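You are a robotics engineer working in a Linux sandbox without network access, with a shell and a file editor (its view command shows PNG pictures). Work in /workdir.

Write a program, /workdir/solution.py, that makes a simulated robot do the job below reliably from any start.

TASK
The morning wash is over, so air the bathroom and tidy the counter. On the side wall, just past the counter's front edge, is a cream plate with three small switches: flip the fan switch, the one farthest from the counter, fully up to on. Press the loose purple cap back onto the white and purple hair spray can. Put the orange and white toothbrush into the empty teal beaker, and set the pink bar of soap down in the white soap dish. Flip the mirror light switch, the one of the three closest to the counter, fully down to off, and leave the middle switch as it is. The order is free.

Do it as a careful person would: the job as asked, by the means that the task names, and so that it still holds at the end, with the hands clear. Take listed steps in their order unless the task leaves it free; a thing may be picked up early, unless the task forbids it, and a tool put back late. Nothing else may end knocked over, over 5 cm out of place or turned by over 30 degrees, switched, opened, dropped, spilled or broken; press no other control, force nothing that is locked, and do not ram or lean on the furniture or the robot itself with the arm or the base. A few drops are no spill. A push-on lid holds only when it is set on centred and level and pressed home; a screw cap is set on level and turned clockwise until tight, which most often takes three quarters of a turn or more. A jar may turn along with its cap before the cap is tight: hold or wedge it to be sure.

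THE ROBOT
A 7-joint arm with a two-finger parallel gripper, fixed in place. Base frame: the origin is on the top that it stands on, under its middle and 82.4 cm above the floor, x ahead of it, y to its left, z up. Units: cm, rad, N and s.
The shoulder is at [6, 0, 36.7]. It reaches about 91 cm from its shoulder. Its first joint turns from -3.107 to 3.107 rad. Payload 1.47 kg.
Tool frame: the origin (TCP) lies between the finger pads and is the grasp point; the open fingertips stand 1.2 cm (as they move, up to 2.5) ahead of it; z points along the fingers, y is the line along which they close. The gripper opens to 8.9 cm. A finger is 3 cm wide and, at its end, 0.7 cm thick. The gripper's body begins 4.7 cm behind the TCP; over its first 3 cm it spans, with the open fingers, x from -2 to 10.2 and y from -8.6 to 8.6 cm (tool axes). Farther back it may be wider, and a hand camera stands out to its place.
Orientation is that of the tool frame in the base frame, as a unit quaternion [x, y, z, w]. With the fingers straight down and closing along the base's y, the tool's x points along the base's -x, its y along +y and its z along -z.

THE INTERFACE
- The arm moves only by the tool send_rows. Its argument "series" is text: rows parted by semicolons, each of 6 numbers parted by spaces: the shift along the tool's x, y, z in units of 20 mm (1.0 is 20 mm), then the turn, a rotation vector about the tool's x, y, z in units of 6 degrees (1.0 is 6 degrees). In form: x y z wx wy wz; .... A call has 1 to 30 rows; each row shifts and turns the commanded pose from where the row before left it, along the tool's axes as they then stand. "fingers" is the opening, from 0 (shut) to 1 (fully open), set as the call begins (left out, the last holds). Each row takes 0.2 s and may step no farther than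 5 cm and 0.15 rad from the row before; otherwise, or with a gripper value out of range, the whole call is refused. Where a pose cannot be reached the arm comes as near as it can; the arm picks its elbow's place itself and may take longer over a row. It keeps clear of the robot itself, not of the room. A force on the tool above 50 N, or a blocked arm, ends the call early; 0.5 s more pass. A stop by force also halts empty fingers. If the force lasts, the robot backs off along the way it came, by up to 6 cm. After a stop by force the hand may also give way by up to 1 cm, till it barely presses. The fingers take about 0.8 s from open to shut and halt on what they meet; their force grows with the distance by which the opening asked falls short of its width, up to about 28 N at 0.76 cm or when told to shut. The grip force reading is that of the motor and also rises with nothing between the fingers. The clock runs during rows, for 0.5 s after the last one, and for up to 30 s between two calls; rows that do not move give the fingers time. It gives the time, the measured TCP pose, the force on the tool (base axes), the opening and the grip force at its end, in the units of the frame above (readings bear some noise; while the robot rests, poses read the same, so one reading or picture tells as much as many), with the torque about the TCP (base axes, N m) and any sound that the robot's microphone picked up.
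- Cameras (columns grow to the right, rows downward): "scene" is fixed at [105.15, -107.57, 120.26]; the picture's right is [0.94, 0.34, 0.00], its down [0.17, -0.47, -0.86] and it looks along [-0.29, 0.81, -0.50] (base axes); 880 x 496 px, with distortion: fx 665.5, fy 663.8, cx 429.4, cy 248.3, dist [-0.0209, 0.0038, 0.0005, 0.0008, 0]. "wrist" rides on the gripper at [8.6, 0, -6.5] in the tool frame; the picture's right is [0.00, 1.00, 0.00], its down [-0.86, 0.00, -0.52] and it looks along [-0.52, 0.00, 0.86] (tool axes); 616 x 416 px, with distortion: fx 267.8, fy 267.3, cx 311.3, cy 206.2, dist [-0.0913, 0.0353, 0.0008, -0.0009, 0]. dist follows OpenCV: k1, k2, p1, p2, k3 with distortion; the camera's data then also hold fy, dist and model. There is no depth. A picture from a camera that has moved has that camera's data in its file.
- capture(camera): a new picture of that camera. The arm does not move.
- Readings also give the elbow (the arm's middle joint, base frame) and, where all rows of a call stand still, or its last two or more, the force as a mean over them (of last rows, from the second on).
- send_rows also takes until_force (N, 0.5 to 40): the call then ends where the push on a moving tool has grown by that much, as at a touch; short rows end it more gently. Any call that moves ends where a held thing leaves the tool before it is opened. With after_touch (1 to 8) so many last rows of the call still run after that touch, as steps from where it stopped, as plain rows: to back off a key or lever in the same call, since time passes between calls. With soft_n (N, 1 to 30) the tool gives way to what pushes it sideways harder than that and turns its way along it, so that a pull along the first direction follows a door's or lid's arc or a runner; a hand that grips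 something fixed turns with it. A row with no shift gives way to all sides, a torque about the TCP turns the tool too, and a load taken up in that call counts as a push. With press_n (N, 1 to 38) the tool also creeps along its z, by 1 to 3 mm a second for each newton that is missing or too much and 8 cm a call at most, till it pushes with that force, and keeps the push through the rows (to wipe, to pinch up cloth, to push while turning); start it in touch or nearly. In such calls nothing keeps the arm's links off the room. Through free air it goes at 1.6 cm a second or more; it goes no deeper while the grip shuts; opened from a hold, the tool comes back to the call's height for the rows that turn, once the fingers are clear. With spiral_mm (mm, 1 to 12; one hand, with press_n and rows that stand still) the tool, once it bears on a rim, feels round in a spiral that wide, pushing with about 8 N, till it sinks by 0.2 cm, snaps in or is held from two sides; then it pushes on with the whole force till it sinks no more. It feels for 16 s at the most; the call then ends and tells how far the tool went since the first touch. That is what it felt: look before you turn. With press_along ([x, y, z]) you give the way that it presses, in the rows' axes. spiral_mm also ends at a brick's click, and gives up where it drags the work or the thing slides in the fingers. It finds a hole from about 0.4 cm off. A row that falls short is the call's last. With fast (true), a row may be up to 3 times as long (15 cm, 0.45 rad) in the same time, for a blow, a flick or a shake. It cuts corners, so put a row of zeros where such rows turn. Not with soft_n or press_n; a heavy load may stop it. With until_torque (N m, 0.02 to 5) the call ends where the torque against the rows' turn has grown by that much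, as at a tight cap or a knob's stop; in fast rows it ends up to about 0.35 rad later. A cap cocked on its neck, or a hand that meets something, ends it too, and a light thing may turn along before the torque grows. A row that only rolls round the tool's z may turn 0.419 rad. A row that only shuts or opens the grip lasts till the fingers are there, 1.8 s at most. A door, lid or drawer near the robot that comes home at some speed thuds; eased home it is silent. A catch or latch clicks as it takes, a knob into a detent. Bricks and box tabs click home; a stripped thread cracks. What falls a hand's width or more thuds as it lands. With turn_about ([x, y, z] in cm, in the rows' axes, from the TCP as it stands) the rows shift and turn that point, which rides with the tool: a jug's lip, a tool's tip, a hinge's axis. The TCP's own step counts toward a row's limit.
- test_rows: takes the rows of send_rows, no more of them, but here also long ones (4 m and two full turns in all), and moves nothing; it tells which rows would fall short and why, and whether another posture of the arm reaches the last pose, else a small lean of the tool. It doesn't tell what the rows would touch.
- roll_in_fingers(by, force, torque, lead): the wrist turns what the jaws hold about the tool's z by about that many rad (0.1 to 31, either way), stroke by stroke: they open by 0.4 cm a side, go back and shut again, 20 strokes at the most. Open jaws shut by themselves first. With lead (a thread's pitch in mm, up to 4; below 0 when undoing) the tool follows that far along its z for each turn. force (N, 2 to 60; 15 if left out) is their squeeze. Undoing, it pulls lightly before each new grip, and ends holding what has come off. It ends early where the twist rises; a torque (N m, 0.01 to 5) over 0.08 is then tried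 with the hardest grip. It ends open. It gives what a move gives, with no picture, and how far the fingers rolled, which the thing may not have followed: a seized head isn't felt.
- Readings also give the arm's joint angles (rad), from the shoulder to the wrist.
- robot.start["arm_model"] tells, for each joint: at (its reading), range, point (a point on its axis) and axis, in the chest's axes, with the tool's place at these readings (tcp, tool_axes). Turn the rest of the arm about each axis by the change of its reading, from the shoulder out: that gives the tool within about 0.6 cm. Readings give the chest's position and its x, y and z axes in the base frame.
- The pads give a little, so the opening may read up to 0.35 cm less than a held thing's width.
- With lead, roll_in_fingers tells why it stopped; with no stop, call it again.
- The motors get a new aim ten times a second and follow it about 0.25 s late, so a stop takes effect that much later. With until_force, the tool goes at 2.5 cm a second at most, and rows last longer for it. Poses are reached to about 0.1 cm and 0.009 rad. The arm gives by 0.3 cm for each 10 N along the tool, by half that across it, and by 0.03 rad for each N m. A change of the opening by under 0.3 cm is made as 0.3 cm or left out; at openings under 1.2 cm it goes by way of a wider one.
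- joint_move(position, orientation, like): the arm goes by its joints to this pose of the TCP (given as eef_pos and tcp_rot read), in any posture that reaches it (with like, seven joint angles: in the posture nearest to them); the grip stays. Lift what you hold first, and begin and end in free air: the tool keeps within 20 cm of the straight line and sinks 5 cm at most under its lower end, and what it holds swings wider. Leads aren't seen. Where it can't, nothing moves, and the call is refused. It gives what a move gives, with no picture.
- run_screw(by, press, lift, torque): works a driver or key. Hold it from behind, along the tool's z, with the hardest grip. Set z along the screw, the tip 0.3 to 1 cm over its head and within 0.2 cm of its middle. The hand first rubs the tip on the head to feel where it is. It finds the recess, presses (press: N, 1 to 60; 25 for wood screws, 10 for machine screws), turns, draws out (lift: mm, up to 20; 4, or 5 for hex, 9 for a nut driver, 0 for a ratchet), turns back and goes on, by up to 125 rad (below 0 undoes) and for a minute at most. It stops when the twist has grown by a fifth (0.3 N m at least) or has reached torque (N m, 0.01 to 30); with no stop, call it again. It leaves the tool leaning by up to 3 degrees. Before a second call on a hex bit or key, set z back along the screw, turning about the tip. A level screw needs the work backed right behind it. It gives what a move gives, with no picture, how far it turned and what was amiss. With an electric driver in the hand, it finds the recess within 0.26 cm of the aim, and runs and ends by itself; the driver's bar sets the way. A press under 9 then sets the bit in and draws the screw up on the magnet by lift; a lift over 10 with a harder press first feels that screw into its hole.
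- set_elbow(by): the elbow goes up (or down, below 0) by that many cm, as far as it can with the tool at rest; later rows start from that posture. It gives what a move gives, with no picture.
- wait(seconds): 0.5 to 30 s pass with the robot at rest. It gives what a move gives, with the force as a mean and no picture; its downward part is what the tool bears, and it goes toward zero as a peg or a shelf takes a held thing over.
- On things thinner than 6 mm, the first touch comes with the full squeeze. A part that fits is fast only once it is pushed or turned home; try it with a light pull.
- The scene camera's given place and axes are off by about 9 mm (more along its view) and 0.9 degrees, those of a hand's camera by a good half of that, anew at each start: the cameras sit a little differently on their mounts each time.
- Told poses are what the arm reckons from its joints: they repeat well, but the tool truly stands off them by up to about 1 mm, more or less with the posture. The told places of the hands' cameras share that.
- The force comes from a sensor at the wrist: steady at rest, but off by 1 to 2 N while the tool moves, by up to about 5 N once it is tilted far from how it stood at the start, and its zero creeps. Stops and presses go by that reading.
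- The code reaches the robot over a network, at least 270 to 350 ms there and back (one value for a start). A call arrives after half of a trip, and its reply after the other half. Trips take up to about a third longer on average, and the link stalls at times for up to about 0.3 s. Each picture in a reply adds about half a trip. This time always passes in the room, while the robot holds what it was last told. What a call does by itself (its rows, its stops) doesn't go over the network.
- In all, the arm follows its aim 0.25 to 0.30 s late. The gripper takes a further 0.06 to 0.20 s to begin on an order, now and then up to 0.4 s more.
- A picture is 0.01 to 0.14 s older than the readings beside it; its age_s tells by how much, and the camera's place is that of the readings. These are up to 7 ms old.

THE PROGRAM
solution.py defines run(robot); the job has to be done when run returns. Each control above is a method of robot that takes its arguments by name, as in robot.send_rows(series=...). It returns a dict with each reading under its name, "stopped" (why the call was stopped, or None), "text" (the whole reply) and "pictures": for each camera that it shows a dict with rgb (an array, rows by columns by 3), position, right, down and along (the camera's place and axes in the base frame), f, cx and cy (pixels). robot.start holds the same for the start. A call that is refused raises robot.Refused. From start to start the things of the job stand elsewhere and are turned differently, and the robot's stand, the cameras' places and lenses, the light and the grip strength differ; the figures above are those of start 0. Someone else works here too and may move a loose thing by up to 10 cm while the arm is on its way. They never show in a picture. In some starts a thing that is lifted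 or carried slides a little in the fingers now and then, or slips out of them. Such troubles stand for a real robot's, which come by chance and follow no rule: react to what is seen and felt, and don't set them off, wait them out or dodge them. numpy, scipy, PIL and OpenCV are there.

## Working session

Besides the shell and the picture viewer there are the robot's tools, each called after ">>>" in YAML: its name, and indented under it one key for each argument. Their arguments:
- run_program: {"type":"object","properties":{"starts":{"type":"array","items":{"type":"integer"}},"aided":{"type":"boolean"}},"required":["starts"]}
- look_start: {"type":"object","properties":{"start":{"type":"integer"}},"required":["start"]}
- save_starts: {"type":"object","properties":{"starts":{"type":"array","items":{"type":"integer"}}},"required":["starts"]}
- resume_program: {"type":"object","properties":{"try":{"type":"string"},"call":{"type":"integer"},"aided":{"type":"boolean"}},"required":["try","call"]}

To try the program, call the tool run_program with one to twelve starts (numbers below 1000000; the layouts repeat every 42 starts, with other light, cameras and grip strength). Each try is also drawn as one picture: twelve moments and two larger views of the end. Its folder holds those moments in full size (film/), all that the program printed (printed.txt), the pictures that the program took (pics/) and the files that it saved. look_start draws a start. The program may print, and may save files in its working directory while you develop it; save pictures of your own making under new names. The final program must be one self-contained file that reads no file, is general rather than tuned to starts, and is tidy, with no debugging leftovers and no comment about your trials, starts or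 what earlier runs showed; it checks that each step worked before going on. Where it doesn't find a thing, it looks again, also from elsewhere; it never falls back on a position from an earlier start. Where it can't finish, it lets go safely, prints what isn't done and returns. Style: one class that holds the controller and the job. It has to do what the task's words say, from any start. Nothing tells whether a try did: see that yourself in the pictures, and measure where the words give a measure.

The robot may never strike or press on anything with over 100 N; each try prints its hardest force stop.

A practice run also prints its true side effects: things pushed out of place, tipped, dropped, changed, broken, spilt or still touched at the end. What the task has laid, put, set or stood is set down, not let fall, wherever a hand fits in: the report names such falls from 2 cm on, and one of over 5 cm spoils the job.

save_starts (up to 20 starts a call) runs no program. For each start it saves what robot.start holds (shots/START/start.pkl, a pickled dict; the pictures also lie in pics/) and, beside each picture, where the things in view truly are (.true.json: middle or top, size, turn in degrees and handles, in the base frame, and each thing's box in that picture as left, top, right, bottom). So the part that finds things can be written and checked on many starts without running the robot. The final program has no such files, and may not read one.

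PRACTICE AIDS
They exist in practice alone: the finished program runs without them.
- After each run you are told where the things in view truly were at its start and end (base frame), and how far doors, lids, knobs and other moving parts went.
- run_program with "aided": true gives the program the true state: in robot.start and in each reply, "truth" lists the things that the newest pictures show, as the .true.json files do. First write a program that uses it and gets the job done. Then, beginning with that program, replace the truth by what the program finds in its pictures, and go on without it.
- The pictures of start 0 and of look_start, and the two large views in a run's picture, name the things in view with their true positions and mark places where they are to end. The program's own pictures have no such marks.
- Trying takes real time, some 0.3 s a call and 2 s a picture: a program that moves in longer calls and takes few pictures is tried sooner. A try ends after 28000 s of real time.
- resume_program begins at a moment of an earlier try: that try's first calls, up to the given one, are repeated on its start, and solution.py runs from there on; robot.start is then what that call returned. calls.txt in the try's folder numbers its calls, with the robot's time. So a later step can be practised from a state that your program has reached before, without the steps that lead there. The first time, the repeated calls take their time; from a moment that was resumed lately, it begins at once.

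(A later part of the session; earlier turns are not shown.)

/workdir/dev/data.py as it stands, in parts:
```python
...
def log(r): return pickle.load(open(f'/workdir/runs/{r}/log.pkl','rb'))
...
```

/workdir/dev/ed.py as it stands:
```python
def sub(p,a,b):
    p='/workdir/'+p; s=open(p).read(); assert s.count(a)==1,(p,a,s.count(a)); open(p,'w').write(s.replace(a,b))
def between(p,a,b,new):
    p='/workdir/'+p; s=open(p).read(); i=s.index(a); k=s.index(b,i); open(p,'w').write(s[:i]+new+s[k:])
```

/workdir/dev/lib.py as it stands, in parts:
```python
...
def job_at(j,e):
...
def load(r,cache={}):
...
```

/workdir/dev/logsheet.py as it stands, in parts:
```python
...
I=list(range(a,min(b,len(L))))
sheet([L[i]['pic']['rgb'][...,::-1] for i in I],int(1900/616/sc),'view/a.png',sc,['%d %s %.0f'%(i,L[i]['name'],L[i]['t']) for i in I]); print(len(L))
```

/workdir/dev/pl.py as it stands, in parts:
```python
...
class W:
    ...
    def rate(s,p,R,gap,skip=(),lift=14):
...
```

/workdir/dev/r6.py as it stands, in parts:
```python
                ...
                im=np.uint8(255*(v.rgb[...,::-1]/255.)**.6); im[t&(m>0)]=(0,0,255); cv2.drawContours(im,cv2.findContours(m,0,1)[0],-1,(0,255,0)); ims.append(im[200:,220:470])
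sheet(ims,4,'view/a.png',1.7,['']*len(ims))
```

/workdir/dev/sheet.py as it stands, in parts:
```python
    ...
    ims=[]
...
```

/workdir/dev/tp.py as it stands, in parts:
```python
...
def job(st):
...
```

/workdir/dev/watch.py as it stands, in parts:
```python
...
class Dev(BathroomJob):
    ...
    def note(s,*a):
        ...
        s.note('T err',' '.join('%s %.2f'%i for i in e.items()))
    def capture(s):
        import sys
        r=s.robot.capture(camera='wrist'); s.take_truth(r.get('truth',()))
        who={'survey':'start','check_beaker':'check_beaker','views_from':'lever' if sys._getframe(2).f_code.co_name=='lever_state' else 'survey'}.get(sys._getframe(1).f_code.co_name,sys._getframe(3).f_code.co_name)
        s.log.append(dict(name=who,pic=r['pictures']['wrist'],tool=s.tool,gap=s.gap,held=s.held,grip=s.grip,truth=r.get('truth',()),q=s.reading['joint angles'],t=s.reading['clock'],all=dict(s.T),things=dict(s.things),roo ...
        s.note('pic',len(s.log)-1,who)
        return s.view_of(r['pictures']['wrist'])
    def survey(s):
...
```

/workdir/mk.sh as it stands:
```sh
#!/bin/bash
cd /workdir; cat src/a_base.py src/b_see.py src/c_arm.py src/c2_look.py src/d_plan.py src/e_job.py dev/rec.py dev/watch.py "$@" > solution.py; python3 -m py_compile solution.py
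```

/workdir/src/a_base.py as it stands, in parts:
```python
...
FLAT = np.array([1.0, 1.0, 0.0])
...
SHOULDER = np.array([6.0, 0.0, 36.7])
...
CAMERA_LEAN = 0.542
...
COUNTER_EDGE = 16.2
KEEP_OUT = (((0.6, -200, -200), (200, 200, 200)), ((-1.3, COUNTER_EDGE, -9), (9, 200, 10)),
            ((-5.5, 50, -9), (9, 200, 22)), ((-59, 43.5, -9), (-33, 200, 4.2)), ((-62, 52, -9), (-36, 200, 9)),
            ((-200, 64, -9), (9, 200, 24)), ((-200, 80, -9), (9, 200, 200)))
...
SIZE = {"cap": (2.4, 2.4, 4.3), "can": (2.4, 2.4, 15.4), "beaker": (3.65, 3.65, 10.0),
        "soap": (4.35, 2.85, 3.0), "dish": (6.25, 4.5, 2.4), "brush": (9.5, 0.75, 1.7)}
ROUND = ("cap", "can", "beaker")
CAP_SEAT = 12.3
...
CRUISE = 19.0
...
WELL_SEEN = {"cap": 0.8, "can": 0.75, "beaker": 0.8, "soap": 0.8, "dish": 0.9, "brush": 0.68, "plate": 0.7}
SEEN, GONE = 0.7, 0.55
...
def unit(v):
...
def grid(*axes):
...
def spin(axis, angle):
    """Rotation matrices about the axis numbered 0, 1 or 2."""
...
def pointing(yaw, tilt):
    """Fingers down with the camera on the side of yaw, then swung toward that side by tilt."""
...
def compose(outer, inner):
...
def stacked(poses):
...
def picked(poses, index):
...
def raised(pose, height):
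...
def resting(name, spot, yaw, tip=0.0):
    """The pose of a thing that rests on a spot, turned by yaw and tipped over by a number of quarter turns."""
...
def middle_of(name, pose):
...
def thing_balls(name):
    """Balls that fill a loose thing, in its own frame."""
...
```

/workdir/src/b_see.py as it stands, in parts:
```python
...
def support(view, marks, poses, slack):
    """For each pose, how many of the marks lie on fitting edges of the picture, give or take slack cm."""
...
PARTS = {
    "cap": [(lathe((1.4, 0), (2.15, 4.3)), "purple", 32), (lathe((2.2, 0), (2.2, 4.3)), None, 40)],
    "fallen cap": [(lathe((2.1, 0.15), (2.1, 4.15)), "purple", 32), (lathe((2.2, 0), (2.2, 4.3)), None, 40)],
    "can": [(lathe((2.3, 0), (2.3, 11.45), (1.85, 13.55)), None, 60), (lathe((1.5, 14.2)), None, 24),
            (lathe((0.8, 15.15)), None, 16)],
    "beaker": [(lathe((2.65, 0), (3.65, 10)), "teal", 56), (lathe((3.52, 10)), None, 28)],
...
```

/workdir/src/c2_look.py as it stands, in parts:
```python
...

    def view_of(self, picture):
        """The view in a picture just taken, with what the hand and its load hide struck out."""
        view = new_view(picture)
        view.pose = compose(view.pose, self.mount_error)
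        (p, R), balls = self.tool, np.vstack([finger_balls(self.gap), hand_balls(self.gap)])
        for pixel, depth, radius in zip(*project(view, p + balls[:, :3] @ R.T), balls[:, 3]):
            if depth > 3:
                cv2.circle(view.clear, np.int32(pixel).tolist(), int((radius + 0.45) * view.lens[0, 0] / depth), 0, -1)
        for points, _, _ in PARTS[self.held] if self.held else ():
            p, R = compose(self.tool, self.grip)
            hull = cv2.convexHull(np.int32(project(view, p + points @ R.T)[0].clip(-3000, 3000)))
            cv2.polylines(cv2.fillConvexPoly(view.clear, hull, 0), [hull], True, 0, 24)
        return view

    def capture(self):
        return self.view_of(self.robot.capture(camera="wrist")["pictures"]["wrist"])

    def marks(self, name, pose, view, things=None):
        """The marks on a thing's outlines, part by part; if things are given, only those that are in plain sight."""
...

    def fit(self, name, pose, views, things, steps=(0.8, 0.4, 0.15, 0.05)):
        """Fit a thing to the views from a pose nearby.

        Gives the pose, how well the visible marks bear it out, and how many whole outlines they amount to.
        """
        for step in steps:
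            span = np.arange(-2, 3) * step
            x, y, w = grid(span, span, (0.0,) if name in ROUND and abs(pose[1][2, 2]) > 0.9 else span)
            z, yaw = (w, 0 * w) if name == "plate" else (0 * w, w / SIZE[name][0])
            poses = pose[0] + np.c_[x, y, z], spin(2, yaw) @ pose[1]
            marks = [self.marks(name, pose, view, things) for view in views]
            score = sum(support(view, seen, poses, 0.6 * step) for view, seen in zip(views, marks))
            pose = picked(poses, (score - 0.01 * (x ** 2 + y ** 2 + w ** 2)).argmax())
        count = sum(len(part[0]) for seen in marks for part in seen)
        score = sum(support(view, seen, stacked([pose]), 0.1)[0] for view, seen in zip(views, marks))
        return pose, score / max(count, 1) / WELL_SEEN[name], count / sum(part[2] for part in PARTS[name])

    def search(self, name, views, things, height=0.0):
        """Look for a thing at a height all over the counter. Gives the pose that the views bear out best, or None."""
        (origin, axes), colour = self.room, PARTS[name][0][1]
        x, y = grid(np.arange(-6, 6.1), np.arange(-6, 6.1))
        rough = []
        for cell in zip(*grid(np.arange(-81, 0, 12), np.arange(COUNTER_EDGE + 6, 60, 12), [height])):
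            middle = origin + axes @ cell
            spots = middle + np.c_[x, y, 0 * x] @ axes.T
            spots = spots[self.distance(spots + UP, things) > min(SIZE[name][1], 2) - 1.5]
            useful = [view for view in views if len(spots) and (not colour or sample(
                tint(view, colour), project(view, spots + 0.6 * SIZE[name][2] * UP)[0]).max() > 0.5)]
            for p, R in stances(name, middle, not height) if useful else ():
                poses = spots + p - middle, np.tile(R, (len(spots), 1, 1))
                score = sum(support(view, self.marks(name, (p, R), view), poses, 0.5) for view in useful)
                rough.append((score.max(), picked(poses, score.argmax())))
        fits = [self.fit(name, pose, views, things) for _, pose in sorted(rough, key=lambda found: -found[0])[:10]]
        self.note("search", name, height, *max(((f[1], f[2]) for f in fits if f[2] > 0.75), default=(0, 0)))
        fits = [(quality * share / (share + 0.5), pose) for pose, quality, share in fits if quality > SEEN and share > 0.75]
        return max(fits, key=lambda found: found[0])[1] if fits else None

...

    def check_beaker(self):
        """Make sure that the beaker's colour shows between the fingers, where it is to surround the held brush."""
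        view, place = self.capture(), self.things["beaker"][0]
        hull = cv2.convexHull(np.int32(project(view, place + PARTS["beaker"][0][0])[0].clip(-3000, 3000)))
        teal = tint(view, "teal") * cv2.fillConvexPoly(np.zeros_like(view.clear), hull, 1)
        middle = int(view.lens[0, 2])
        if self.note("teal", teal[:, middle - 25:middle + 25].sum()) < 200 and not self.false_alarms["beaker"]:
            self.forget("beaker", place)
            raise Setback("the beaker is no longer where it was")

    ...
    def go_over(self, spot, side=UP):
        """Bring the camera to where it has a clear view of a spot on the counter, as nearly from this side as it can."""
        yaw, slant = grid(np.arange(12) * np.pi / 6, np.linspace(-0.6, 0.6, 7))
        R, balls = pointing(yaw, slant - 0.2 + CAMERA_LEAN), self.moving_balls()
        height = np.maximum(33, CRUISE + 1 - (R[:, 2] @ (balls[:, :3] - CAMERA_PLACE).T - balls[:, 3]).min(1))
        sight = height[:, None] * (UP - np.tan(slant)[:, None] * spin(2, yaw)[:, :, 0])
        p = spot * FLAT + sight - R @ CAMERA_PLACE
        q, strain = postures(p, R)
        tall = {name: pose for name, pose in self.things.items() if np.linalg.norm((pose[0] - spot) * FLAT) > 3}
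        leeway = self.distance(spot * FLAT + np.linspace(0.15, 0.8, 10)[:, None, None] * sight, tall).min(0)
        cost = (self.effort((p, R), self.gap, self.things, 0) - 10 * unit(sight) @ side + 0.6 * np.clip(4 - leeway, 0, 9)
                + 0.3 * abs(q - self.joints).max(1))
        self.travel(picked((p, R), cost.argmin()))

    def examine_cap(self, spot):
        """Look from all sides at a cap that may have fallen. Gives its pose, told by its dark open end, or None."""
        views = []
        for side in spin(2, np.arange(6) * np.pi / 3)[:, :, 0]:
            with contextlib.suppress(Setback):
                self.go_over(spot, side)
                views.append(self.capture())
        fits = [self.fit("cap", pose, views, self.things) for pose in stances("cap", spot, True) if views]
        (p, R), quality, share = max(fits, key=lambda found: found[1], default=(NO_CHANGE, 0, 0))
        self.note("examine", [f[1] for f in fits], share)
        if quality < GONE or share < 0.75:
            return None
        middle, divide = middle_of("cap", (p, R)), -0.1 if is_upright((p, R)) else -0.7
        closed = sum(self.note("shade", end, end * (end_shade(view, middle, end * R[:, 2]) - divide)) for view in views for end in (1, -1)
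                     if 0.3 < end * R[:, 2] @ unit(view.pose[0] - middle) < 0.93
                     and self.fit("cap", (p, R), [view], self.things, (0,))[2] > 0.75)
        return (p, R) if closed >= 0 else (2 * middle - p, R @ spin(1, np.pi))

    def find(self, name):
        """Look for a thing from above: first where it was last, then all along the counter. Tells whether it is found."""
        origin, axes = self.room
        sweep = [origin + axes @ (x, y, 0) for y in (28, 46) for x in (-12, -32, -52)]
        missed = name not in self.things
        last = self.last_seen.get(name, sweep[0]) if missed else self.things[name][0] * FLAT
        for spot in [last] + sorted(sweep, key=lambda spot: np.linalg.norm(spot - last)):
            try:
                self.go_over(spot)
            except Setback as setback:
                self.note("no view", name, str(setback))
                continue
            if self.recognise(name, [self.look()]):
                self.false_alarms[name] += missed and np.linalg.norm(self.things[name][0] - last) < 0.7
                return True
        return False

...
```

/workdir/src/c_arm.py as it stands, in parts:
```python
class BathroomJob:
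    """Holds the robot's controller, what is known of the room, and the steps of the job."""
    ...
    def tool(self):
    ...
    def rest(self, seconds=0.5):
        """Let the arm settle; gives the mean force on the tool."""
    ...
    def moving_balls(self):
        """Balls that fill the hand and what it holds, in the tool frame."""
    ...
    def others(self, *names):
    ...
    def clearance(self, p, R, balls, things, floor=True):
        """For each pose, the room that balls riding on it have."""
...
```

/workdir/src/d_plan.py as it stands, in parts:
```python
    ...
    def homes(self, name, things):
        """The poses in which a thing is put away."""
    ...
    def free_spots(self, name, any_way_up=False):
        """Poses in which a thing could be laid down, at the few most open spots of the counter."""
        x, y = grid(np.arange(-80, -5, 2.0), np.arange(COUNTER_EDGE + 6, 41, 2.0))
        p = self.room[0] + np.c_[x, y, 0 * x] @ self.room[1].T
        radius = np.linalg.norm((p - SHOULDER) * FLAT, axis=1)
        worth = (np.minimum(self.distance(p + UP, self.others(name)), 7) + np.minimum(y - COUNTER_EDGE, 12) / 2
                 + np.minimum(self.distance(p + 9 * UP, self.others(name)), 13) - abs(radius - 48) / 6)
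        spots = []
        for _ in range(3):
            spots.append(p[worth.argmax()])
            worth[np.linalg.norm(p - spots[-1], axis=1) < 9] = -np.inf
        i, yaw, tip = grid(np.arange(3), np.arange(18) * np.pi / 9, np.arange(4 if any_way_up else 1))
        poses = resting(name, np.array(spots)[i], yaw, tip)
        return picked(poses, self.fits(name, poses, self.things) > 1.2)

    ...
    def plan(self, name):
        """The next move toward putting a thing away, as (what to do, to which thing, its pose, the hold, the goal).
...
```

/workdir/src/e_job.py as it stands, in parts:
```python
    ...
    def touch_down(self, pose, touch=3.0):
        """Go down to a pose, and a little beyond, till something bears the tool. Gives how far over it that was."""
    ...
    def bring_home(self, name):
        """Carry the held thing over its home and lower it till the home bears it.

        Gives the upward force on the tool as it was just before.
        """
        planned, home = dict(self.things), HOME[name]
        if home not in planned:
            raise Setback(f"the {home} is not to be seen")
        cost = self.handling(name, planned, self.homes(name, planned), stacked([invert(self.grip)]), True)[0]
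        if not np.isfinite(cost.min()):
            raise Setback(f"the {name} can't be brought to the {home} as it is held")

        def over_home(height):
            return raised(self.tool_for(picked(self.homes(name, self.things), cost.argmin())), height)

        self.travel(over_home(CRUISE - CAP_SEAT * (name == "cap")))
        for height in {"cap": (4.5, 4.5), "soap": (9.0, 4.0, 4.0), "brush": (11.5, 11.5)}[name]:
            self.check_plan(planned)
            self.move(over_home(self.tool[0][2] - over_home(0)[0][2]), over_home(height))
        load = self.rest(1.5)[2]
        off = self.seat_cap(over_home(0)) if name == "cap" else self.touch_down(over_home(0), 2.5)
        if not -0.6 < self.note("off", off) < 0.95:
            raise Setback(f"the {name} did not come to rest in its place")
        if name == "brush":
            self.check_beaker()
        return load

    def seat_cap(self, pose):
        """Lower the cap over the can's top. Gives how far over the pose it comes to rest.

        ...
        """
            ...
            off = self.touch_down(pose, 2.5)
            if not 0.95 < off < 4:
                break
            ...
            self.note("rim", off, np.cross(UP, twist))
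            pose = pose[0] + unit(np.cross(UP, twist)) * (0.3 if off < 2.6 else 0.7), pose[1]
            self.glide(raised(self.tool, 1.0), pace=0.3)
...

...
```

```bash
cd /workdir; for f in $(grep -l "slipped" runs/*/notes.txt); do echo "== $f"; grep -A14 "again the.*slipped\|SETBACK the.*slipped" $f | grep "slipped\|MOVED\|plan" | cut -c1-150 | uniq | head -5; done 2>/dev/null | head -90
```

```text
== runs/023_start11/notes.txt
336 again the soap slipped out of the fingers
336 SETBACK the soap slipped out of the fingers
343 plan soap put_home soap 5.92
== runs/024_start10/notes.txt
201 again the soap slipped out of the fingers
201 SETBACK the soap slipped out of the fingers
207 plan soap put_home soap 0.94
310 plan cap put_home cap 0.88
416 plan brush put_home brush 0.32
== runs/029_start14/notes.txt
448 again the brush slipped out of the fingers
448 SETBACK the brush slipped out of the fingers
457 plan brush put_home brush 1.23
465 pic 32 check_plan
472 pic 33 check_plan
== runs/033_start7/notes.txt
479 again the brush slipped out of the fingers
479 SETBACK the brush slipped out of the fingers
489 T MOVED brush [4.7 4.5 0. ] tilt 0 tcp [-1.22  0.15 23.18]
489 plan brush put_home brush 1.01
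497 pic 35 check_plan
== runs/034_start23/notes.txt
434 again the brush slipped out of the fingers
434 SETBACK the brush slipped out of the fingers
444 T MOVED brush [-0.7 -1.4  0. ] tilt 0 tcp [-7.28 -4.99 23.19]
444 plan brush put_home brush 3.96
451 pic 29 check_plan
== runs/034_start31/notes.txt
434 again the brush slipped out of the fingers
434 SETBACK the brush slipped out of the fingers
437 T MOVED brush [-1.3  0.   0. ] tilt 11 tcp [-9.56 -4.62 23.19]
437 plan brush put_home brush 0.66
450 pic 33 check_plan
== runs/040_start36/notes.txt
514 again the brush slipped out of the fingers
514 SETBACK the brush slipped out of the fingers
523 T MOVED brush [1.2 0.5 0. ] tilt 0 tcp [-1.05  1.66 23.13]
523 plan brush put_home brush 1.15
530 pic 39 check_plan
== runs/040_start41/notes.txt
332 again the cap slipped out of the fingers
332 SETBACK the cap slipped out of the fingers
342 T MOVED cap [-2.8 -8.9  0.3] tilt 90 tcp [-0.2  -6.05 21.93]
577 again the brush slipped out of the fingers
577 SETBACK the brush slipped out of the fingers
```

>>> run_program:
  starts: [41]
  aided: true

```text
start 41: the program ran to its end; ended at 1022 s after 564 calls; force stops 0; side effects: none; picture: runs/042_start41/film.png
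truly, at the start (base frame, cm): fan switch middle [88.4, 36.6, 32.0], turned to -26.0 degrees (shut -26.0, open 26.0); hair spray can middle [55.0, 56.8, 7.7], turned -30.0 degrees; toothbrush middle [54.4, 42.8, 0.8], turned 64.0 degrees; tooth beaker middle [42.0, 45.0, 5.0], turned 115.0 degrees; bar of soap middle [20.4, 17.3, 1.5], turned 75.0 degrees; soap dish middle [35.4, 24.0, 1.2], turned 6.0 degrees; mirror light switch middle [81.9, 43.1, 33.2], turned to 26.0 degrees (shut -26.0, open 26.0)
truly, at the end (base frame, cm): fan switch middle [88.4, 36.6, 33.2], turned to 26.0 degrees (shut -26.0, open 26.0); hair spray can middle [54.9, 56.7, 7.7], turned -31.0 degrees; toothbrush middle [42.2, 46.8, 9.0], turned 85.0 degrees; tooth beaker middle [42.0, 45.0, 5.0], turned 115.0 degrees; bar of soap middle [39.9, 24.3, 2.5], turned 161.0 degrees; soap dish middle [39.8, 24.2, 1.2], turned -18.0 degrees; mirror light switch middle [81.9, 43.1, 32.0], turned to -26.0 degrees (shut -26.0, open 26.0); hairbrush middle [20.4, 41.1, 2.0], turned 49.0 degrees; lid middle [54.9, 56.7, 14.4], turned 165.0 degrees; dryer nozzle middle [6.9, 40.4, 2.8], turned -9.0 degrees; hair dryer middle [7.8, 52.5, 2.6], turned -9.0 degrees
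truly, parts that move: fan switch turns from -26 (shut) to 26 (open) degrees: -26 at the start, -26 to 26 on the way, 26 at the end; mirror light switch turns from -26 (shut) to 26 (open) degrees: 26 at the start, -26 to 26 on the way, -26 at the end; ceiling light switch turns from -26 (shut) to 26 (open) degrees: 26 at the start, 26 to 26 on the way, 26 at the end; hair dryer switch slides from 0 (shut) to 30 (open) mm: -0 at the start, -0 to -0 on the way, -0 at the end; right cupboard door turns from 0 (shut) to 105 (open) degrees: 0 at the start, 0 to 0 on the way, 0 at the end; top right drawer slides from 0 (shut) to 420 (open) mm: 0 at the start, 0 to 0 on the way, 0 at the end; middle right drawer slides from 0 (shut) to 420 (open) mm: 0 at the start, 0 to 0 on the way, 0 at the end
242 again the soap slipped out of the fingers
242 SETBACK the soap slipped out of the fingers
316 again the soap did not come to rest in its place
The job is done.
```

```bash
cd /workdir; grep -v "^[0-9]* look\|T err\|pic \|T room" runs/042_start41/notes.txt | cut -c1-150 | sed -n 8,90p
```

```text
50 search dish 0.0 0.88 5.32
50 search cap 12.3 0.16 4.0
50 search cap 0.0 0.83 3.6
50 in dish 0.0 5.39 [0.  0.  0.9]
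50 search soap 0.0 0.97 4.04
50 orange 0.0
50 search brush 0.0 1.04 5.76
69 lever 1.13 1.0 0.54 0.03 [-0.08  0.03  0.  ]
113 lever 1.07 0.94 0.04 0.51 [0.03 0.03 0.  ]
116 lever 1.11 0.96 0.0 0.44 [-0.03  0.03  0.  ]
150 lever 1.07 0.96 0.52 -0.04 [0.   0.   0.08]
150 plan soap push soap 4.7
204 T MOVED soap [0.4 7.8 0. ] tilt 0 tcp [-5.12 10.84 22.49]
204 in dish 0.0 0.61 [0.  0.  0.9]
204 search soap 0.0 1.03 1.0
204 plan soap put_home soap 0.22
236 gap 5.45
242 again the soap slipped out of the fingers
242 SETBACK the soap slipped out of the fingers
251 T MOVED soap [ 2.  -0.3  0. ] tilt 0 tcp [ 2.38  4.   25.49]
251 in dish 0.0 1.0 [0.  0.  0.9]
251 search soap 0.0 0.97 1.0
251 plan soap put_home soap 0.67
280 gap 5.45
294 T held soap [ 0.29 -0.03  1.24] 5.79
301 T held soap [0.21 0.07 1.25] 4.71
306 T held soap [ 0.22 -0.02  1.28] 5.8
316 off 1.36
316 again the soap did not come to rest in its place
329 T held soap [0.3  0.01 1.25] 0.81
329 search dish 0.0 0.3 0.9
332 T held soap [0.35 0.   1.36] 0.94
332 search dish 0.0 0.2 0.89
336 T held soap [ 0.3  -0.03  1.23] 0.46
336 search dish 0.0 0.3 0.91
341 T held soap [ 0.3  -0.01  1.25] 1.03
341 search dish 0.0 0 0
345 T held soap [0.32 0.02 1.25] 0.97
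345 search dish 0.0 0.33 1.0
349 T held soap [0.28 0.01 1.25] 0.34
349 search dish 0.0 0 0
354 T held soap [ 0.34 -0.02  1.3 ] 0.24
354 search dish 0.0 0.22 0.91
354 SETBACK the soap did not come to rest in its place
359 T held soap [0.27 0.06 1.59] 6.82
366 T held soap [ 0.18 -0.02  1.58] 5.69
371 SETBACK the hand met something on its way
381 T held soap [0.21 0.   1.57] 5.81
388 T held soap [0.23 0.01 1.53] 5.52
393 SETBACK the hand met something on its way
404 T held soap [ 0.19 -0.01  1.61] 6.69
411 T held soap [0.32 0.02 1.62] 9.62
416 SETBACK the hand met something on its way
429 T held soap [0.25 0.05 1.65] 9.86
436 T held soap [ 0.3  -0.02  1.6 ] 10.82
441 SETBACK the hand met something on its way
452 T held soap [0.16 0.02 1.5 ] 5.86
459 T held soap [0.17 0.05 1.52] 5.75
464 SETBACK the hand met something on its way
474 T held soap [ 0.18 -0.    1.61] 6.92
481 T held soap [ 0.18 -0.04  1.53] 6.92
486 SETBACK the hand met something on its way
497 T held soap [0.17 0.   1.58] 6.84
504 T held soap [ 0.17 -0.03  1.59] 6.87
509 SETBACK the hand met something on its way
522 T held soap [ 0.24 -0.02  1.6 ] 9.82
529 T held soap [0.25 0.08 1.59] 9.97
534 SETBACK the hand met something on its way
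545 T held soap [0.04 0.02 1.46] 7.77
552 T held soap [ 0.08 -0.02  1.42] 6.82
556 SETBACK the soap slipped out of the fingers
566 T MOVED soap [-0.1  1.3 -6.1] tilt 27 tcp [-0.43 -0.53 16.3 ]
566 search soap 0.0 0.81 1.0
570 search dish 0.0 0 0
574 search dish 0.0 0.27 0.85
579 search dish 0.0 0.23 0.86
584 search dish 0.0 0.87 0.82
584 plan cap put_home cap 0.48
620 gap 4.6
638 T held cap [-0.21 -0.04  0.1 ] -0.22
642 T held cap [-0.23 -0.01  0.08] -0.45
658 off 0.07
668 weight 1.5
```

View /workdir/runs/042_start41/film.png

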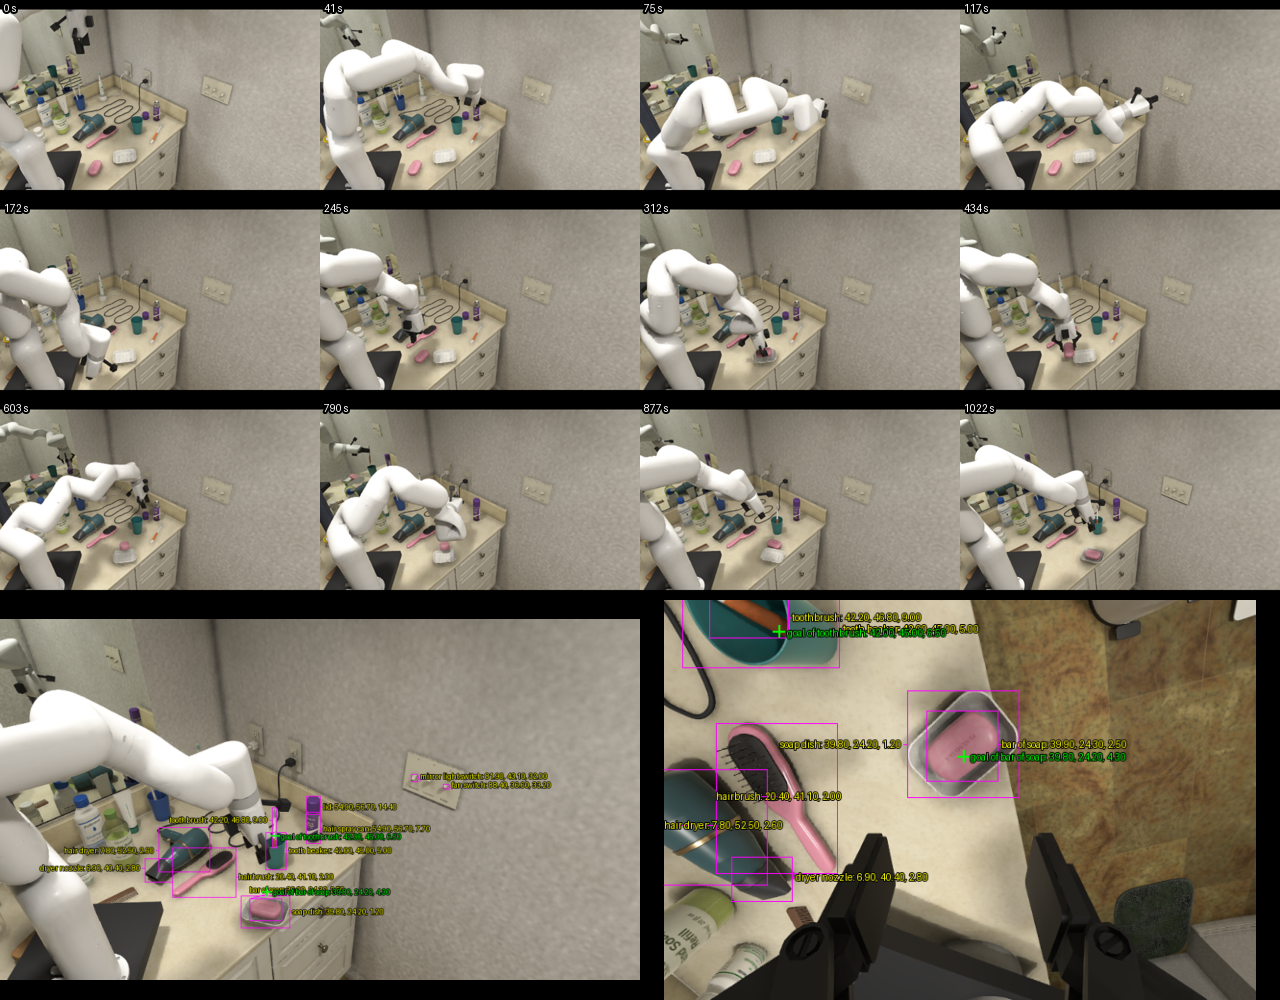

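```bash
cd /workdir; grep "pic " runs/042_start41/notes.txt | sed -n 18,40p | tr '\n' ';'; cat > /tmp/c4.py <<'EOF'
import sys; sys.path.insert(0,'dev')
from lib import *
L=pickle.load(open('runs/042_start41/log.pkl','rb'))
ims=[]
for i in range(int(sys.argv[1]),int(sys.argv[2])):
    e=L[i]
    class R: start={}
    j=BathroomJob(R); j.note=lambda *a:a[-1]; j.mount_error=e['mount']; j.room=e['room']; j.things=dict(e['things'])
    v=job_at(j,e); im=v.rgb[...,::-1].copy(); im[v.clear==0]//=2
    cv2.putText(im,'%d %s %.0f'%(i,e['name'],e['t']),(5,25),0,.9,(0,255,255),2); ims.append(cv2.resize(im,(430,290),interpolation=cv2.INTER_AREA))
while len(ims)%3: ims.append(ims[0]*0)
cv2.imwrite('view/a.png',np.vstack([np.hstack(ims[i:i+3]) for i in range(0,len(ims),3)]))
EOF
python3 /tmp/c4.py 24 33
```

```text
221 pic 17 check_plan;226 pic 18 check_plan;251 pic 19 find;257 pic 20 check_plan;265 pic 21 check_plan;270 pic 22 check_plan;294 pic 23 check_plan;301 pic 24 check_plan;306 pic 25 check_plan;329 pic 26 find;332 pic 27 find;336 pic 28 find;341 pic 29 find;345 pic 30 find;349 pic 31 find;354 pic 32 find;359 pic 33 check_plan;366 pic 34 check_plan;381 pic 35 check_plan;388 pic 36 check_plan;404 pic 37 check_plan;411 pic 38 check_plan;429 pic 39 check_plan;
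```

View /workdir/view/a.png

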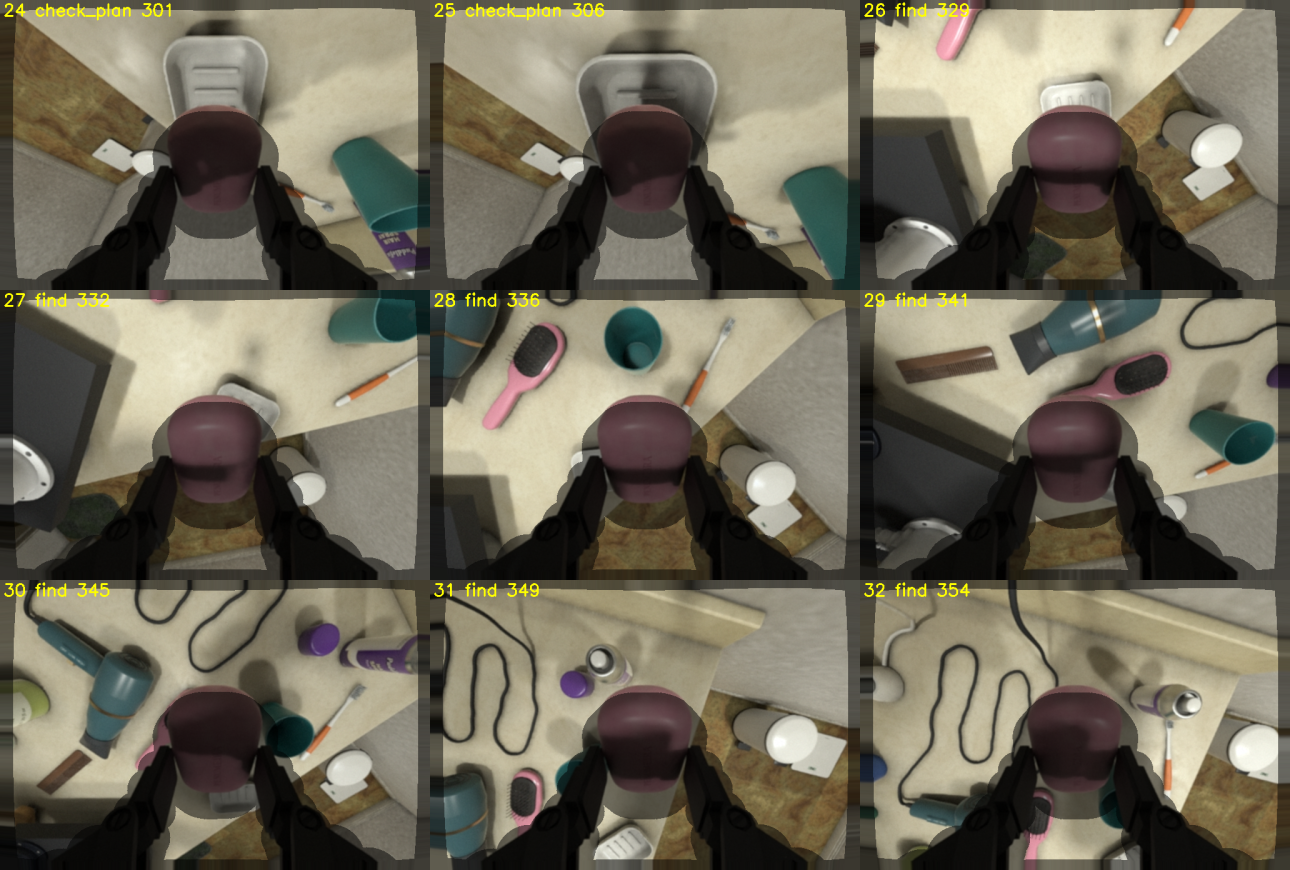

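```bash
cd /workdir; grep -h " rim " runs/0[234]*/notes.txt | wc -l;  grep " rim " runs/0[234]*/notes.txt | head -20; cat > /tmp/c5.py <<'EOF'
import sys; sys.path.insert(0,'dev')
from lib import *
NM={'cap':'lid','soap':'bar of soap','brush':'toothbrush'}
D={}
for r in sorted(glob.glob('runs/03[34]_*')+glob.glob('runs/04[02]_*')):
    try: L=pickle.load(open(r+'/log.pkl','rb'))
    except Exception: continue
    for i,e in enumerate(L):
        k=e['held']
        if k not in NM: continue
        t=[t for t in e['truth'] if t['name']==NM[k]]
        class R: start={}
        j=BathroomJob(R); j.note=lambda *a:a[-1]; j.mount_error=e['mount']; j.room=e['room']; j.things=dict(e['things'])
        v=job_at(j,dict(e,held=None)); pose=compose(j.tool,e['grip'])
        d=(np.array(t[0]['centre'])-middle_of(k,pose)) if t else np.full(3,np.nan)
        sag=np.arange(-1.5,2.6,.1); sc=[]
        for s in sag:
            P=raised(pose,-s); m=j.marks(k,P,v); n=sum(len(x[0]) for x in m)
            sc.append(support(v,m,stacked([P]),.15)[0]/max(n,1))
        sc=np.array(sc); b=sc.argmax()
        D.setdefault(k,[]).append((sag[b],-d[2],sc[b],np.hypot(*d[:2]),np.degrees(np.arccos(-j.tool[1][2,2])),r[5:],i))
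pickle.dump(D,open('/tmp/sag.pkl','wb'))
for k,o in D.items():
    a=np.array([x[:5] for x in o]); e=a[:,0]-a[:,1]; print(k,len(a),'err pct',np.nanpercentile(e,[0,2,10,50,90,98,100]),'score',np.percentile(a[:,2],[0,10,50]),'true sag',np.nanpercentile(a[:,1],[0,10,50,90,100]))
    print('  big true',sorted({(x[5],round(float(x[1]),1)) for x in o if x[1]>.5})[:12])
    print('  bad',[(x[5],x[6],round(float(x[0]),1),round(float(x[1]),1),round(float(x[2]),2)) for x in o if abs(x[0]-x[1])>.6][:8])
EOF
time python3 /tmp/c5.py
```

```text
13
runs/029_start57/notes.txt:457 rim 1.58 [-1.81 -0.65  0.  ]
runs/029_start57/notes.txt:474 rim 1.57 [-0.59 -0.79  0.  ]
runs/029_start57/notes.txt:491 rim 1.57 [-0.78 -0.14  0.  ]
runs/033_start16/notes.txt:322 rim 1.55 [-0.64  1.6   0.  ]
runs/034_start23/notes.txt:305 rim 1.34 [ 1.34  1.41 -0.  ]
runs/034_start23/notes.txt:323 rim 1.33 [-inf -inf  nan]
runs/034_start23/notes.txt:340 rim 1.35 [ 0.5   1.51 -0.  ]
runs/034_start23/notes.txt:356 rim 1.3 [-0.95  0.3   0.  ]
runs/034_start25/notes.txt:326 rim 1.53 [-0.24  0.86  0.  ]
runs/034_start27/notes.txt:341 rim 1.6 [-1.88 -1.09  0.  ]
runs/034_start28/notes.txt:363 rim 1.56 [-1.71  1.17  0.  ]
runs/034_start31/notes.txt:336 rim 1.55 [-0.5  -1.09  0.  ]
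runs/034_start31/notes.txt:354 rim 1.55 [19.98 36.01 -0.  ]
soap 136 err pct [-0.55 -0.31 -0.16 -0.01  0.13  0.65  1.05] score [0.44 0.57 0.82] true sag [-0.13 -0.04  0.02  1.53  1.67]
  big true [('042_start41', 1.1), ('042_start41', 1.2), ('042_start41', 1.3), ('042_start41', 1.4), ('042_start41', 1.5), ('042_start41', 1.6), ('042_start41', 1.7)]
  bad [('042_start41', 28, 2.1, 1.1, 0.44), ('042_start41', 31, 2.1, 1.1, 0.45), ('042_start41', 32, 2.1, 1.1, 0.45)]
cap 80 err pct [-0.14 -0.13 -0.03  0.11  0.33  0.68  1.19] score [0.46 0.64 0.76] true sag [-0.23 -0.06 -0.01  0.05  0.08]
  big true []
  bad [('034_start27', 27, 1.2, 0.0, 0.46), ('042_start41', 60, 1.1, -0.0, 0.5)]
brush 115 err pct [-1.04 -0.72 -0.45 -0.17  0.59  1.96  2.49] score [0.03 0.21 0.69] true sag [-0.42 -0.12  0.08  0.21  0.38]
  big true []
  bad [('033_start1', 38, 0.8, 0.1, 0.56), ('033_start13', 29, -0.5, 0.1, 0.68), ('033_start16', 30, 2.1, 0.1, 0.62), ('033_start19', 34, 0.9, -0.4, 0.65), ('033_start2', 28, 0.7, -0.0, 0.68), ('033_start2', 29, 0.7, -0.0, 0.76), ('033_start2', 30, 1.7, 0.0, 0.05), ('033_start20', 39, -0.4, 0.2, 0.7)]/tmp/c5.py:21: RuntimeWarning: invalid value encountered in arccos
  D.setdefault(k,[]).append((sag[b],-d[2],sc[b],np.hypot(*d[:2]),np.degrees(np.arccos(-j.tool[1][2,2])),r[5:],i))

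real	0m22.280s
user	0m22.212s
sys	0m1.517s
```

```bash
cd /workdir; cat > /tmp/e.py <<'EOF'
import sys; sys.path.insert(0,'dev')
from ed import *
# aim clear of the load
sub('src/c2_look.py','''        R, balls = pointing(yaw, slant - 0.2 + CAMERA_LEAN), self.moving_balls()
        height = np.maximum(33, CRUISE''','''        # A load hides the middle of the picture, so the spot is then kept nearer to the picture's top.
        off_middle, lowest = (0.43, 40) if self.held else (0.2, 33)
        R, balls = pointing(yaw, slant - off_middle + CAMERA_LEAN), self.moving_balls()
        height = np.maximum(lowest, CRUISE''')
sub('src/c2_look.py','''        last = self.last_seen.get(name, sweep[0]) if missed else self.things[name][0] * FLAT
''','''        if not missed:
            self.last_seen[name] = self.things[name][0] * FLAT
        last = self.last_seen.get(name, sweep[0])
''')
sub('src/c2_look.py','''    def view_of(self, picture):
        """The view in a picture just taken, with what the hand and its load hide struck out."""''','''    def view_of(self, picture, with_load=False):
        """The view in a picture just taken, with the hand struck out, and its load too unless that is wanted."""''')
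sub('src/c2_look.py','''PARTS[self.held] if self.held else ():''','''PARTS[self.held] if self.held and not with_load else ():''')
sub('src/c2_look.py','''    def capture(self):
        return self.view_of(self.robot.capture(camera="wrist")["pictures"]["wrist"])''','''    def capture(self, with_load=False):
        return self.view_of(self.robot.capture(camera="wrist")["pictures"]["wrist"], with_load)''')
sub('src/c2_look.py','''    def check_beaker(self):''','''    def sag(self):
        """How far the held thing is seen to have slid down in the fingers; 0 where that isn't clear."""
        view, sags = self.capture(with_load=True), np.arange(0, 2.3, 0.1)
        poses = [raised(compose(self.tool, self.grip), -sag) for sag in sags]
        quality = [self.fit(self.held, pose, [view], None, (0,))[1] for pose in poses]
        self.note("sag", sags[np.argmax(quality)], max(quality), quality[0])
        return sags[np.argmax(quality)] if max(quality) > max(SEEN, quality[0] + 0.2) else 0.0

    def check_beaker(self):''')
sub('src/d_plan.py','''        spots = []
        for _ in range(3):''','''        unseen = [(place, 20) for other, place in self.last_seen.items() if other not in (name, *self.things)]
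        for place, berth in unseen + [(pose[0] * FLAT, 10) for pose in self.balked]:
            worth -= np.clip(berth - np.linalg.norm(p - place, axis=1), 0, None)
        spots = []
        for _ in range(3):''')
sub('src/e_job.py','''        load = self.rest(1.5)[2]
        off = self.seat_cap(over_home(0)) if name == "cap" else self.touch_down(over_home(0), 2.5)
        if not -0.6 < self.note("off", off) < 0.95:
''','''        load = self.rest(1.5)[2]
        # A thing that has slid down in the fingers comes to rest that much earlier. Only the cap has no room for doubt.
        sag = self.sag() if name == "cap" else {"soap": 1.4, "brush": 3.0}[name]
        off = self.seat_cap(over_home(0), sag) if name == "cap" else self.touch_down(over_home(0), 2.5)
        if not -0.6 < self.note("off", off) < sag + 0.95:
''')
sub('src/e_job.py','def seat_cap(self, pose):','def seat_cap(self, pose, sag):')
sub('src/e_job.py','if not 0.95 < off < 4:','if not 0.95 < off - sag < 4:')
sub('src/e_job.py','(0.3 if off < 2.6 else 0.7)','(0.3 if off - sag < 2.6 else 0.7)')
sub('dev/watch.py','def capture(s):','def capture(s,with_load=False):')
sub('dev/watch.py',"return s.view_of(r['pictures']['wrist'])","return s.view_of(r['pictures']['wrist'],with_load)")
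EOF
python3 /tmp/e.py && ./mk.sh; cat > /tmp/c6.py <<'EOF'
import sys; sys.path.insert(0,'dev')
from lib import *
o=[]
for r in sorted(glob.glob('runs/029_*')+glob.glob('runs/03[34]_*')+glob.glob('runs/04[02]_*')):
    try: L=pickle.load(open(r+'/log.pkl','rb'))
    except Exception: continue
    for i,e in enumerate(L):
        if e['held']!='cap' or 'mount' not in e: continue
        row=[]
        for fake in (0,.8,1.3,1.8):
            class R: start={}
            j=BathroomJob(R); N=[]; j.note=lambda *a:N.append(a); j.mount_error=e['mount']; j.room=e['room']; j.things=dict(e['things'])
            job_at(j,e); j.grip=(e['grip'][0]+fake*j.tool[1][2],e['grip'][1]); j.capture=lambda with_load:j.view_of(e['pic'],with_load)
            row+=[j.sag()-fake,N[-1][2],N[-1][3]]
        o.append(row)
o=np.array(o); print(len(o))
for c in range(4): print(np.percentile(o[:,3*c],[0,2,5,10,50,90,98,100]),'q',np.percentile(o[:,3*c+1],[0,5,10,50]),'q0',np.percentile(o[:,3*c+2],[10,50,90,100]))
EOF
time python3 /tmp/c6.py
```

```text
96
[0.   0.   0.   0.   0.   0.05 0.3  0.3 ] q [0.42 0.5  0.58 0.83] q0 [0.45 0.76 0.93 1.1 ]
[-0.8 -0.8 -0.8 -0.8  0.1  0.2  0.3  0.3] q [0.42 0.51 0.61 0.83] q0 [0.11 0.26 0.38 0.59]
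[-1.3 -1.3 -1.3 -1.3  0.1  0.2  0.3  0.3] q [0.41 0.51 0.61 0.83] q0 [0.04 0.23 0.41 0.57]
[-1.8 -1.8 -1.8 -1.8  0.1  0.2  0.3  0.3] q [0.37 0.45 0.61 0.83] q0 [0.   0.21 0.44 0.54]<string>:149: RuntimeWarning: divide by zero encountered in log2

real	0m35.087s
user	0m36.833s
sys	0m2.101s
```

```bash
cd /workdir; cat > /tmp/e.py <<'EOF'
import sys; sys.path.insert(0,'dev')
from ed import *
between('src/c2_look.py','    def fit(self, name','    def search(self','''    def rate(self, name, pose, views, things):
        """How well the visible marks bear a pose out, and how many whole outlines they amount to."""
        marks = [self.marks(name, pose, view, things) for view in views]
        count = sum(len(part[0]) for seen in marks for part in seen)
        score = sum(support(view, seen, stacked([pose]), 0.1)[0] for view, seen in zip(views, marks))
        return score / max(count, 1) / WELL_SEEN[name], count / sum(part[2] for part in PARTS[name])

    def fit(self, name, pose, views, things, steps=(0.8, 0.4, 0.15, 0.05)):
        """Fit a thing to the views from a pose nearby. Gives the pose and its two ratings."""
        for step in steps:
            span = np.arange(-2, 3) * step
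            x, y, w = grid(span, span, (0.0,) if name in ROUND and abs(pose[1][2, 2]) > 0.9 else span)
            z, yaw = (w, 0 * w) if name == "plate" else (0 * w, w / SIZE[name][0])
            poses = pose[0] + np.c_[x, y, z], spin(2, yaw) @ pose[1]
            score = sum(support(view, self.marks(name, pose, view, things), poses, 0.6 * step) for view in views)
            pose = picked(poses, (score - 0.01 * (x ** 2 + y ** 2 + w ** 2)).argmax())
        return pose, *self.rate(name, pose, views, things)

''')
sub('src/c2_look.py','self.fit(self.held, pose, [view], None, (0,))[1]','self.rate(self.held, pose, [view], None)[0]')
sub('src/c2_look.py','self.fit("cap", (p, R), [view], self.things, (0,))[2]','self.rate("cap", (p, R), [view], self.things)[1]')
sub('src/c2_look.py','max(quality) > max(SEEN, quality[0] + 0.2)','max(quality) > quality[0] + 0.2')
EOF
python3 /tmp/e.py && ./mk.sh; grep -n "def fit\|def search\|def rate" src/c2_look.py; python3 /tmp/c6.py
```

```text
38:    def rate(self, name, pose, views, things):
45:    def fit(self, name, pose, views, things, steps=(0.8, 0.4, 0.15, 0.05)):
56:    def search(self, name, views, things, height=0.0):
96
[0.   0.   0.   0.   0.   0.2  0.34 0.7 ] q [0.42 0.5  0.58 0.83] q0 [0.45 0.76 0.93 1.1 ]
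[-0.2  -0.1  -0.02  0.    0.1   0.2   0.7   1.2 ] q [0.42 0.51 0.61 0.83] q0 [0.11 0.26 0.38 0.59]
[-0.2  -0.1  -0.02  0.    0.1   0.2   0.34  0.7 ] q [0.41 0.51 0.61 0.83] q0 [0.04 0.23 0.41 0.57]
[-1.8  -0.36 -0.1   0.    0.1   0.2   0.3   0.3 ] q [0.37 0.45 0.61 0.83] q0 [0.   0.21 0.44 0.54]
```

```bash
cd /workdir; cat > /tmp/e.py <<'EOF'
import sys; sys.path.insert(0,'dev')
from ed import *
sub('src/c2_look.py','np.arange(0, 2.3, 0.1)','np.r_[0, np.arange(0.6, 2.3, 0.1)]')
sub('src/c2_look.py','quality[0] + 0.2 else','quality[0] + 0.25 else')
EOF
python3 /tmp/e.py && ./mk.sh
cat > dev/mc.py <<'EOF'
# Monte-Carlo: thing dropped near its start; is there a plan?   usage: mc.py name n seed
from tp import *
import pickle
name,n,seed=sys.argv[1],int(sys.argv[2]),int(sys.argv[3]); rng=np.random.default_rng(seed)
def case(st,rng):
    j=job(st)
    done={'soap':[], 'cap':['soap'], 'brush':['soap','cap']}[name]
    for d in done: j.things[d]=picked(j.homes(d,j.things),0)
    p,R=j.things[name]
    while True:
        sp=p+rng.normal(0,5,3)*FLAT
        P=resting('cap',sp,rng.uniform(0,6.28),rng.choice([1,1,1,2])) if name=='cap' else (sp,spin(2,rng.normal(0,.6))@R)
        inroom=(sp-j.room[0])@j.room[1]
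        if j.clearance(*stacked([P]),thing_balls(name),j.others(name),floor=False)[0]>0 and inroom[1]>COUNTER_EDGE+1: break
    j.things[name]=P; return j
def solve(j):
    line=''
    for _ in range(6):
        try: do,m,s,h,g=j.plan(name)
        except Setback: return False,line+' NONE'
        line+=' %s%.1f'%('' if g is None else do.__name__+':'+m+':',j.notes[-1][-1])
        if g is None: return True,line
        if m=='can' and j.things['cap'][0][2]>5: j.things['cap']=raised(g,CAP_SEAT)
        j.things[m]=g
        if m!=name: j.nudged.add(m)
    return False,line+' LOOP'
if __name__=='__main__':
    bad=[]; ok=0; t=time.time(); moves={}
    for i in range(n):
        st=i%42; j=case(st,rng); T=dict(j.things); good,line=solve(j); ok+=good
        key=' '.join(w.rsplit(':',1)[0] for w in line.split() if ':' in w); moves[key]=moves.get(key,0)+1
        if not good: bad.append((st,T,j.room))
    print(name,'ok',ok,'of',n,'%.0fs'%(time.time()-t),moves); pickle.dump(bad,open('/tmp/bad_%s_%d.pkl'%(name,seed),'wb'))
EOF
cd dev; sed -i "s#sys.path.insert(0,'dev')#sys.path.insert(0,'/workdir/dev')#" tp.py; cd ..; (python3 dev/mc.py brush 168 1 & python3 dev/mc.py cap 126 1; wait)
```

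```text
brush ok 165 of 168 73s {'': 157, 'lay_down:brush': 10, 'slide:beaker': 1}
cap ok 111 of 126 392s {'lay_down:cap lay_down:cap': 80, '': 15, 'lay_down:cap': 22, 'lay_down:cap lay_down:cap lay_down:cap': 9}
```

```bash
cd /workdir; cat > /tmp/c7.py <<'EOF'
import sys; sys.path.insert(0,'dev')
from tp import *
import pickle
ims=[]
for name in ('brush','cap'):
  for st,T,room in pickle.load(open('/tmp/bad_%s_1.pkl'%name,'rb')):
    im=np.full((200,260,3),255,np.uint8); S=4
    px=lambda P:np.int32((((P-room[0])@room[1])[...,:2]-[-62,58])*[S,-S])
    cv2.rectangle(im,(0,0),(259,199),(0,0,0)); cv2.line(im,(0,int((58-16.2)*S)),(260,int((58-16.2)*S)),(128,128,128)); cv2.line(im,(int(60.7*S),0),(int(60.7*S),200),(128,128,128))
    for lo,hi in KEEP_OUT[2:5]: cv2.rectangle(im,(int((lo[0]+62)*S),int((58-lo[1])*S)),(int((hi[0]+62)*S),0),(200,200,200))
    for k,(p,R) in T.items():
        cv2.fillConvexPoly(im,cv2.convexHull(px(p+thing_balls(k)[:,:3]*[1.15,1.15,1]@R.T)),{'cap':(200,0,150),'can':(90,90,90),'beaker':(150,150,0),'soap':(180,150,255),'dish':(200,200,200),'brush':(0,120,255)}[k])
        if k=='brush': cv2.line(im,px(p-9.5*R[:,0]).tolist(),px(p+9.5*R[:,0]).tolist(),(0,120,255),4); cv2.circle(im,px(p+8*R[:,0]).tolist(),4,(255,0,0),-1)
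    p,R=T[name]
    if name=='cap': cv2.circle(im,px(p).tolist(),3,(0,0,0),-1)
    cv2.line(im,px(p).tolist(),px(p+8*unit(SHOULDER*FLAT-p)).tolist(),(0,200,0),1)
    cv2.putText(im,'%s %d r%.0f up%.0f'%(name,st,np.linalg.norm((p-SHOULDER)*FLAT),R[2,2]),(4,192),0,.45,(0,0,0)); ims.append(im)
while len(ims)%5: ims.append(ims[0]*0)
cv2.imwrite('view/a.png',np.vstack([np.hstack(ims[i:i+5]) for i in range(0,len(ims),5)]))
EOF
python3 /tmp/c7.py
```

```text
(no output)
```

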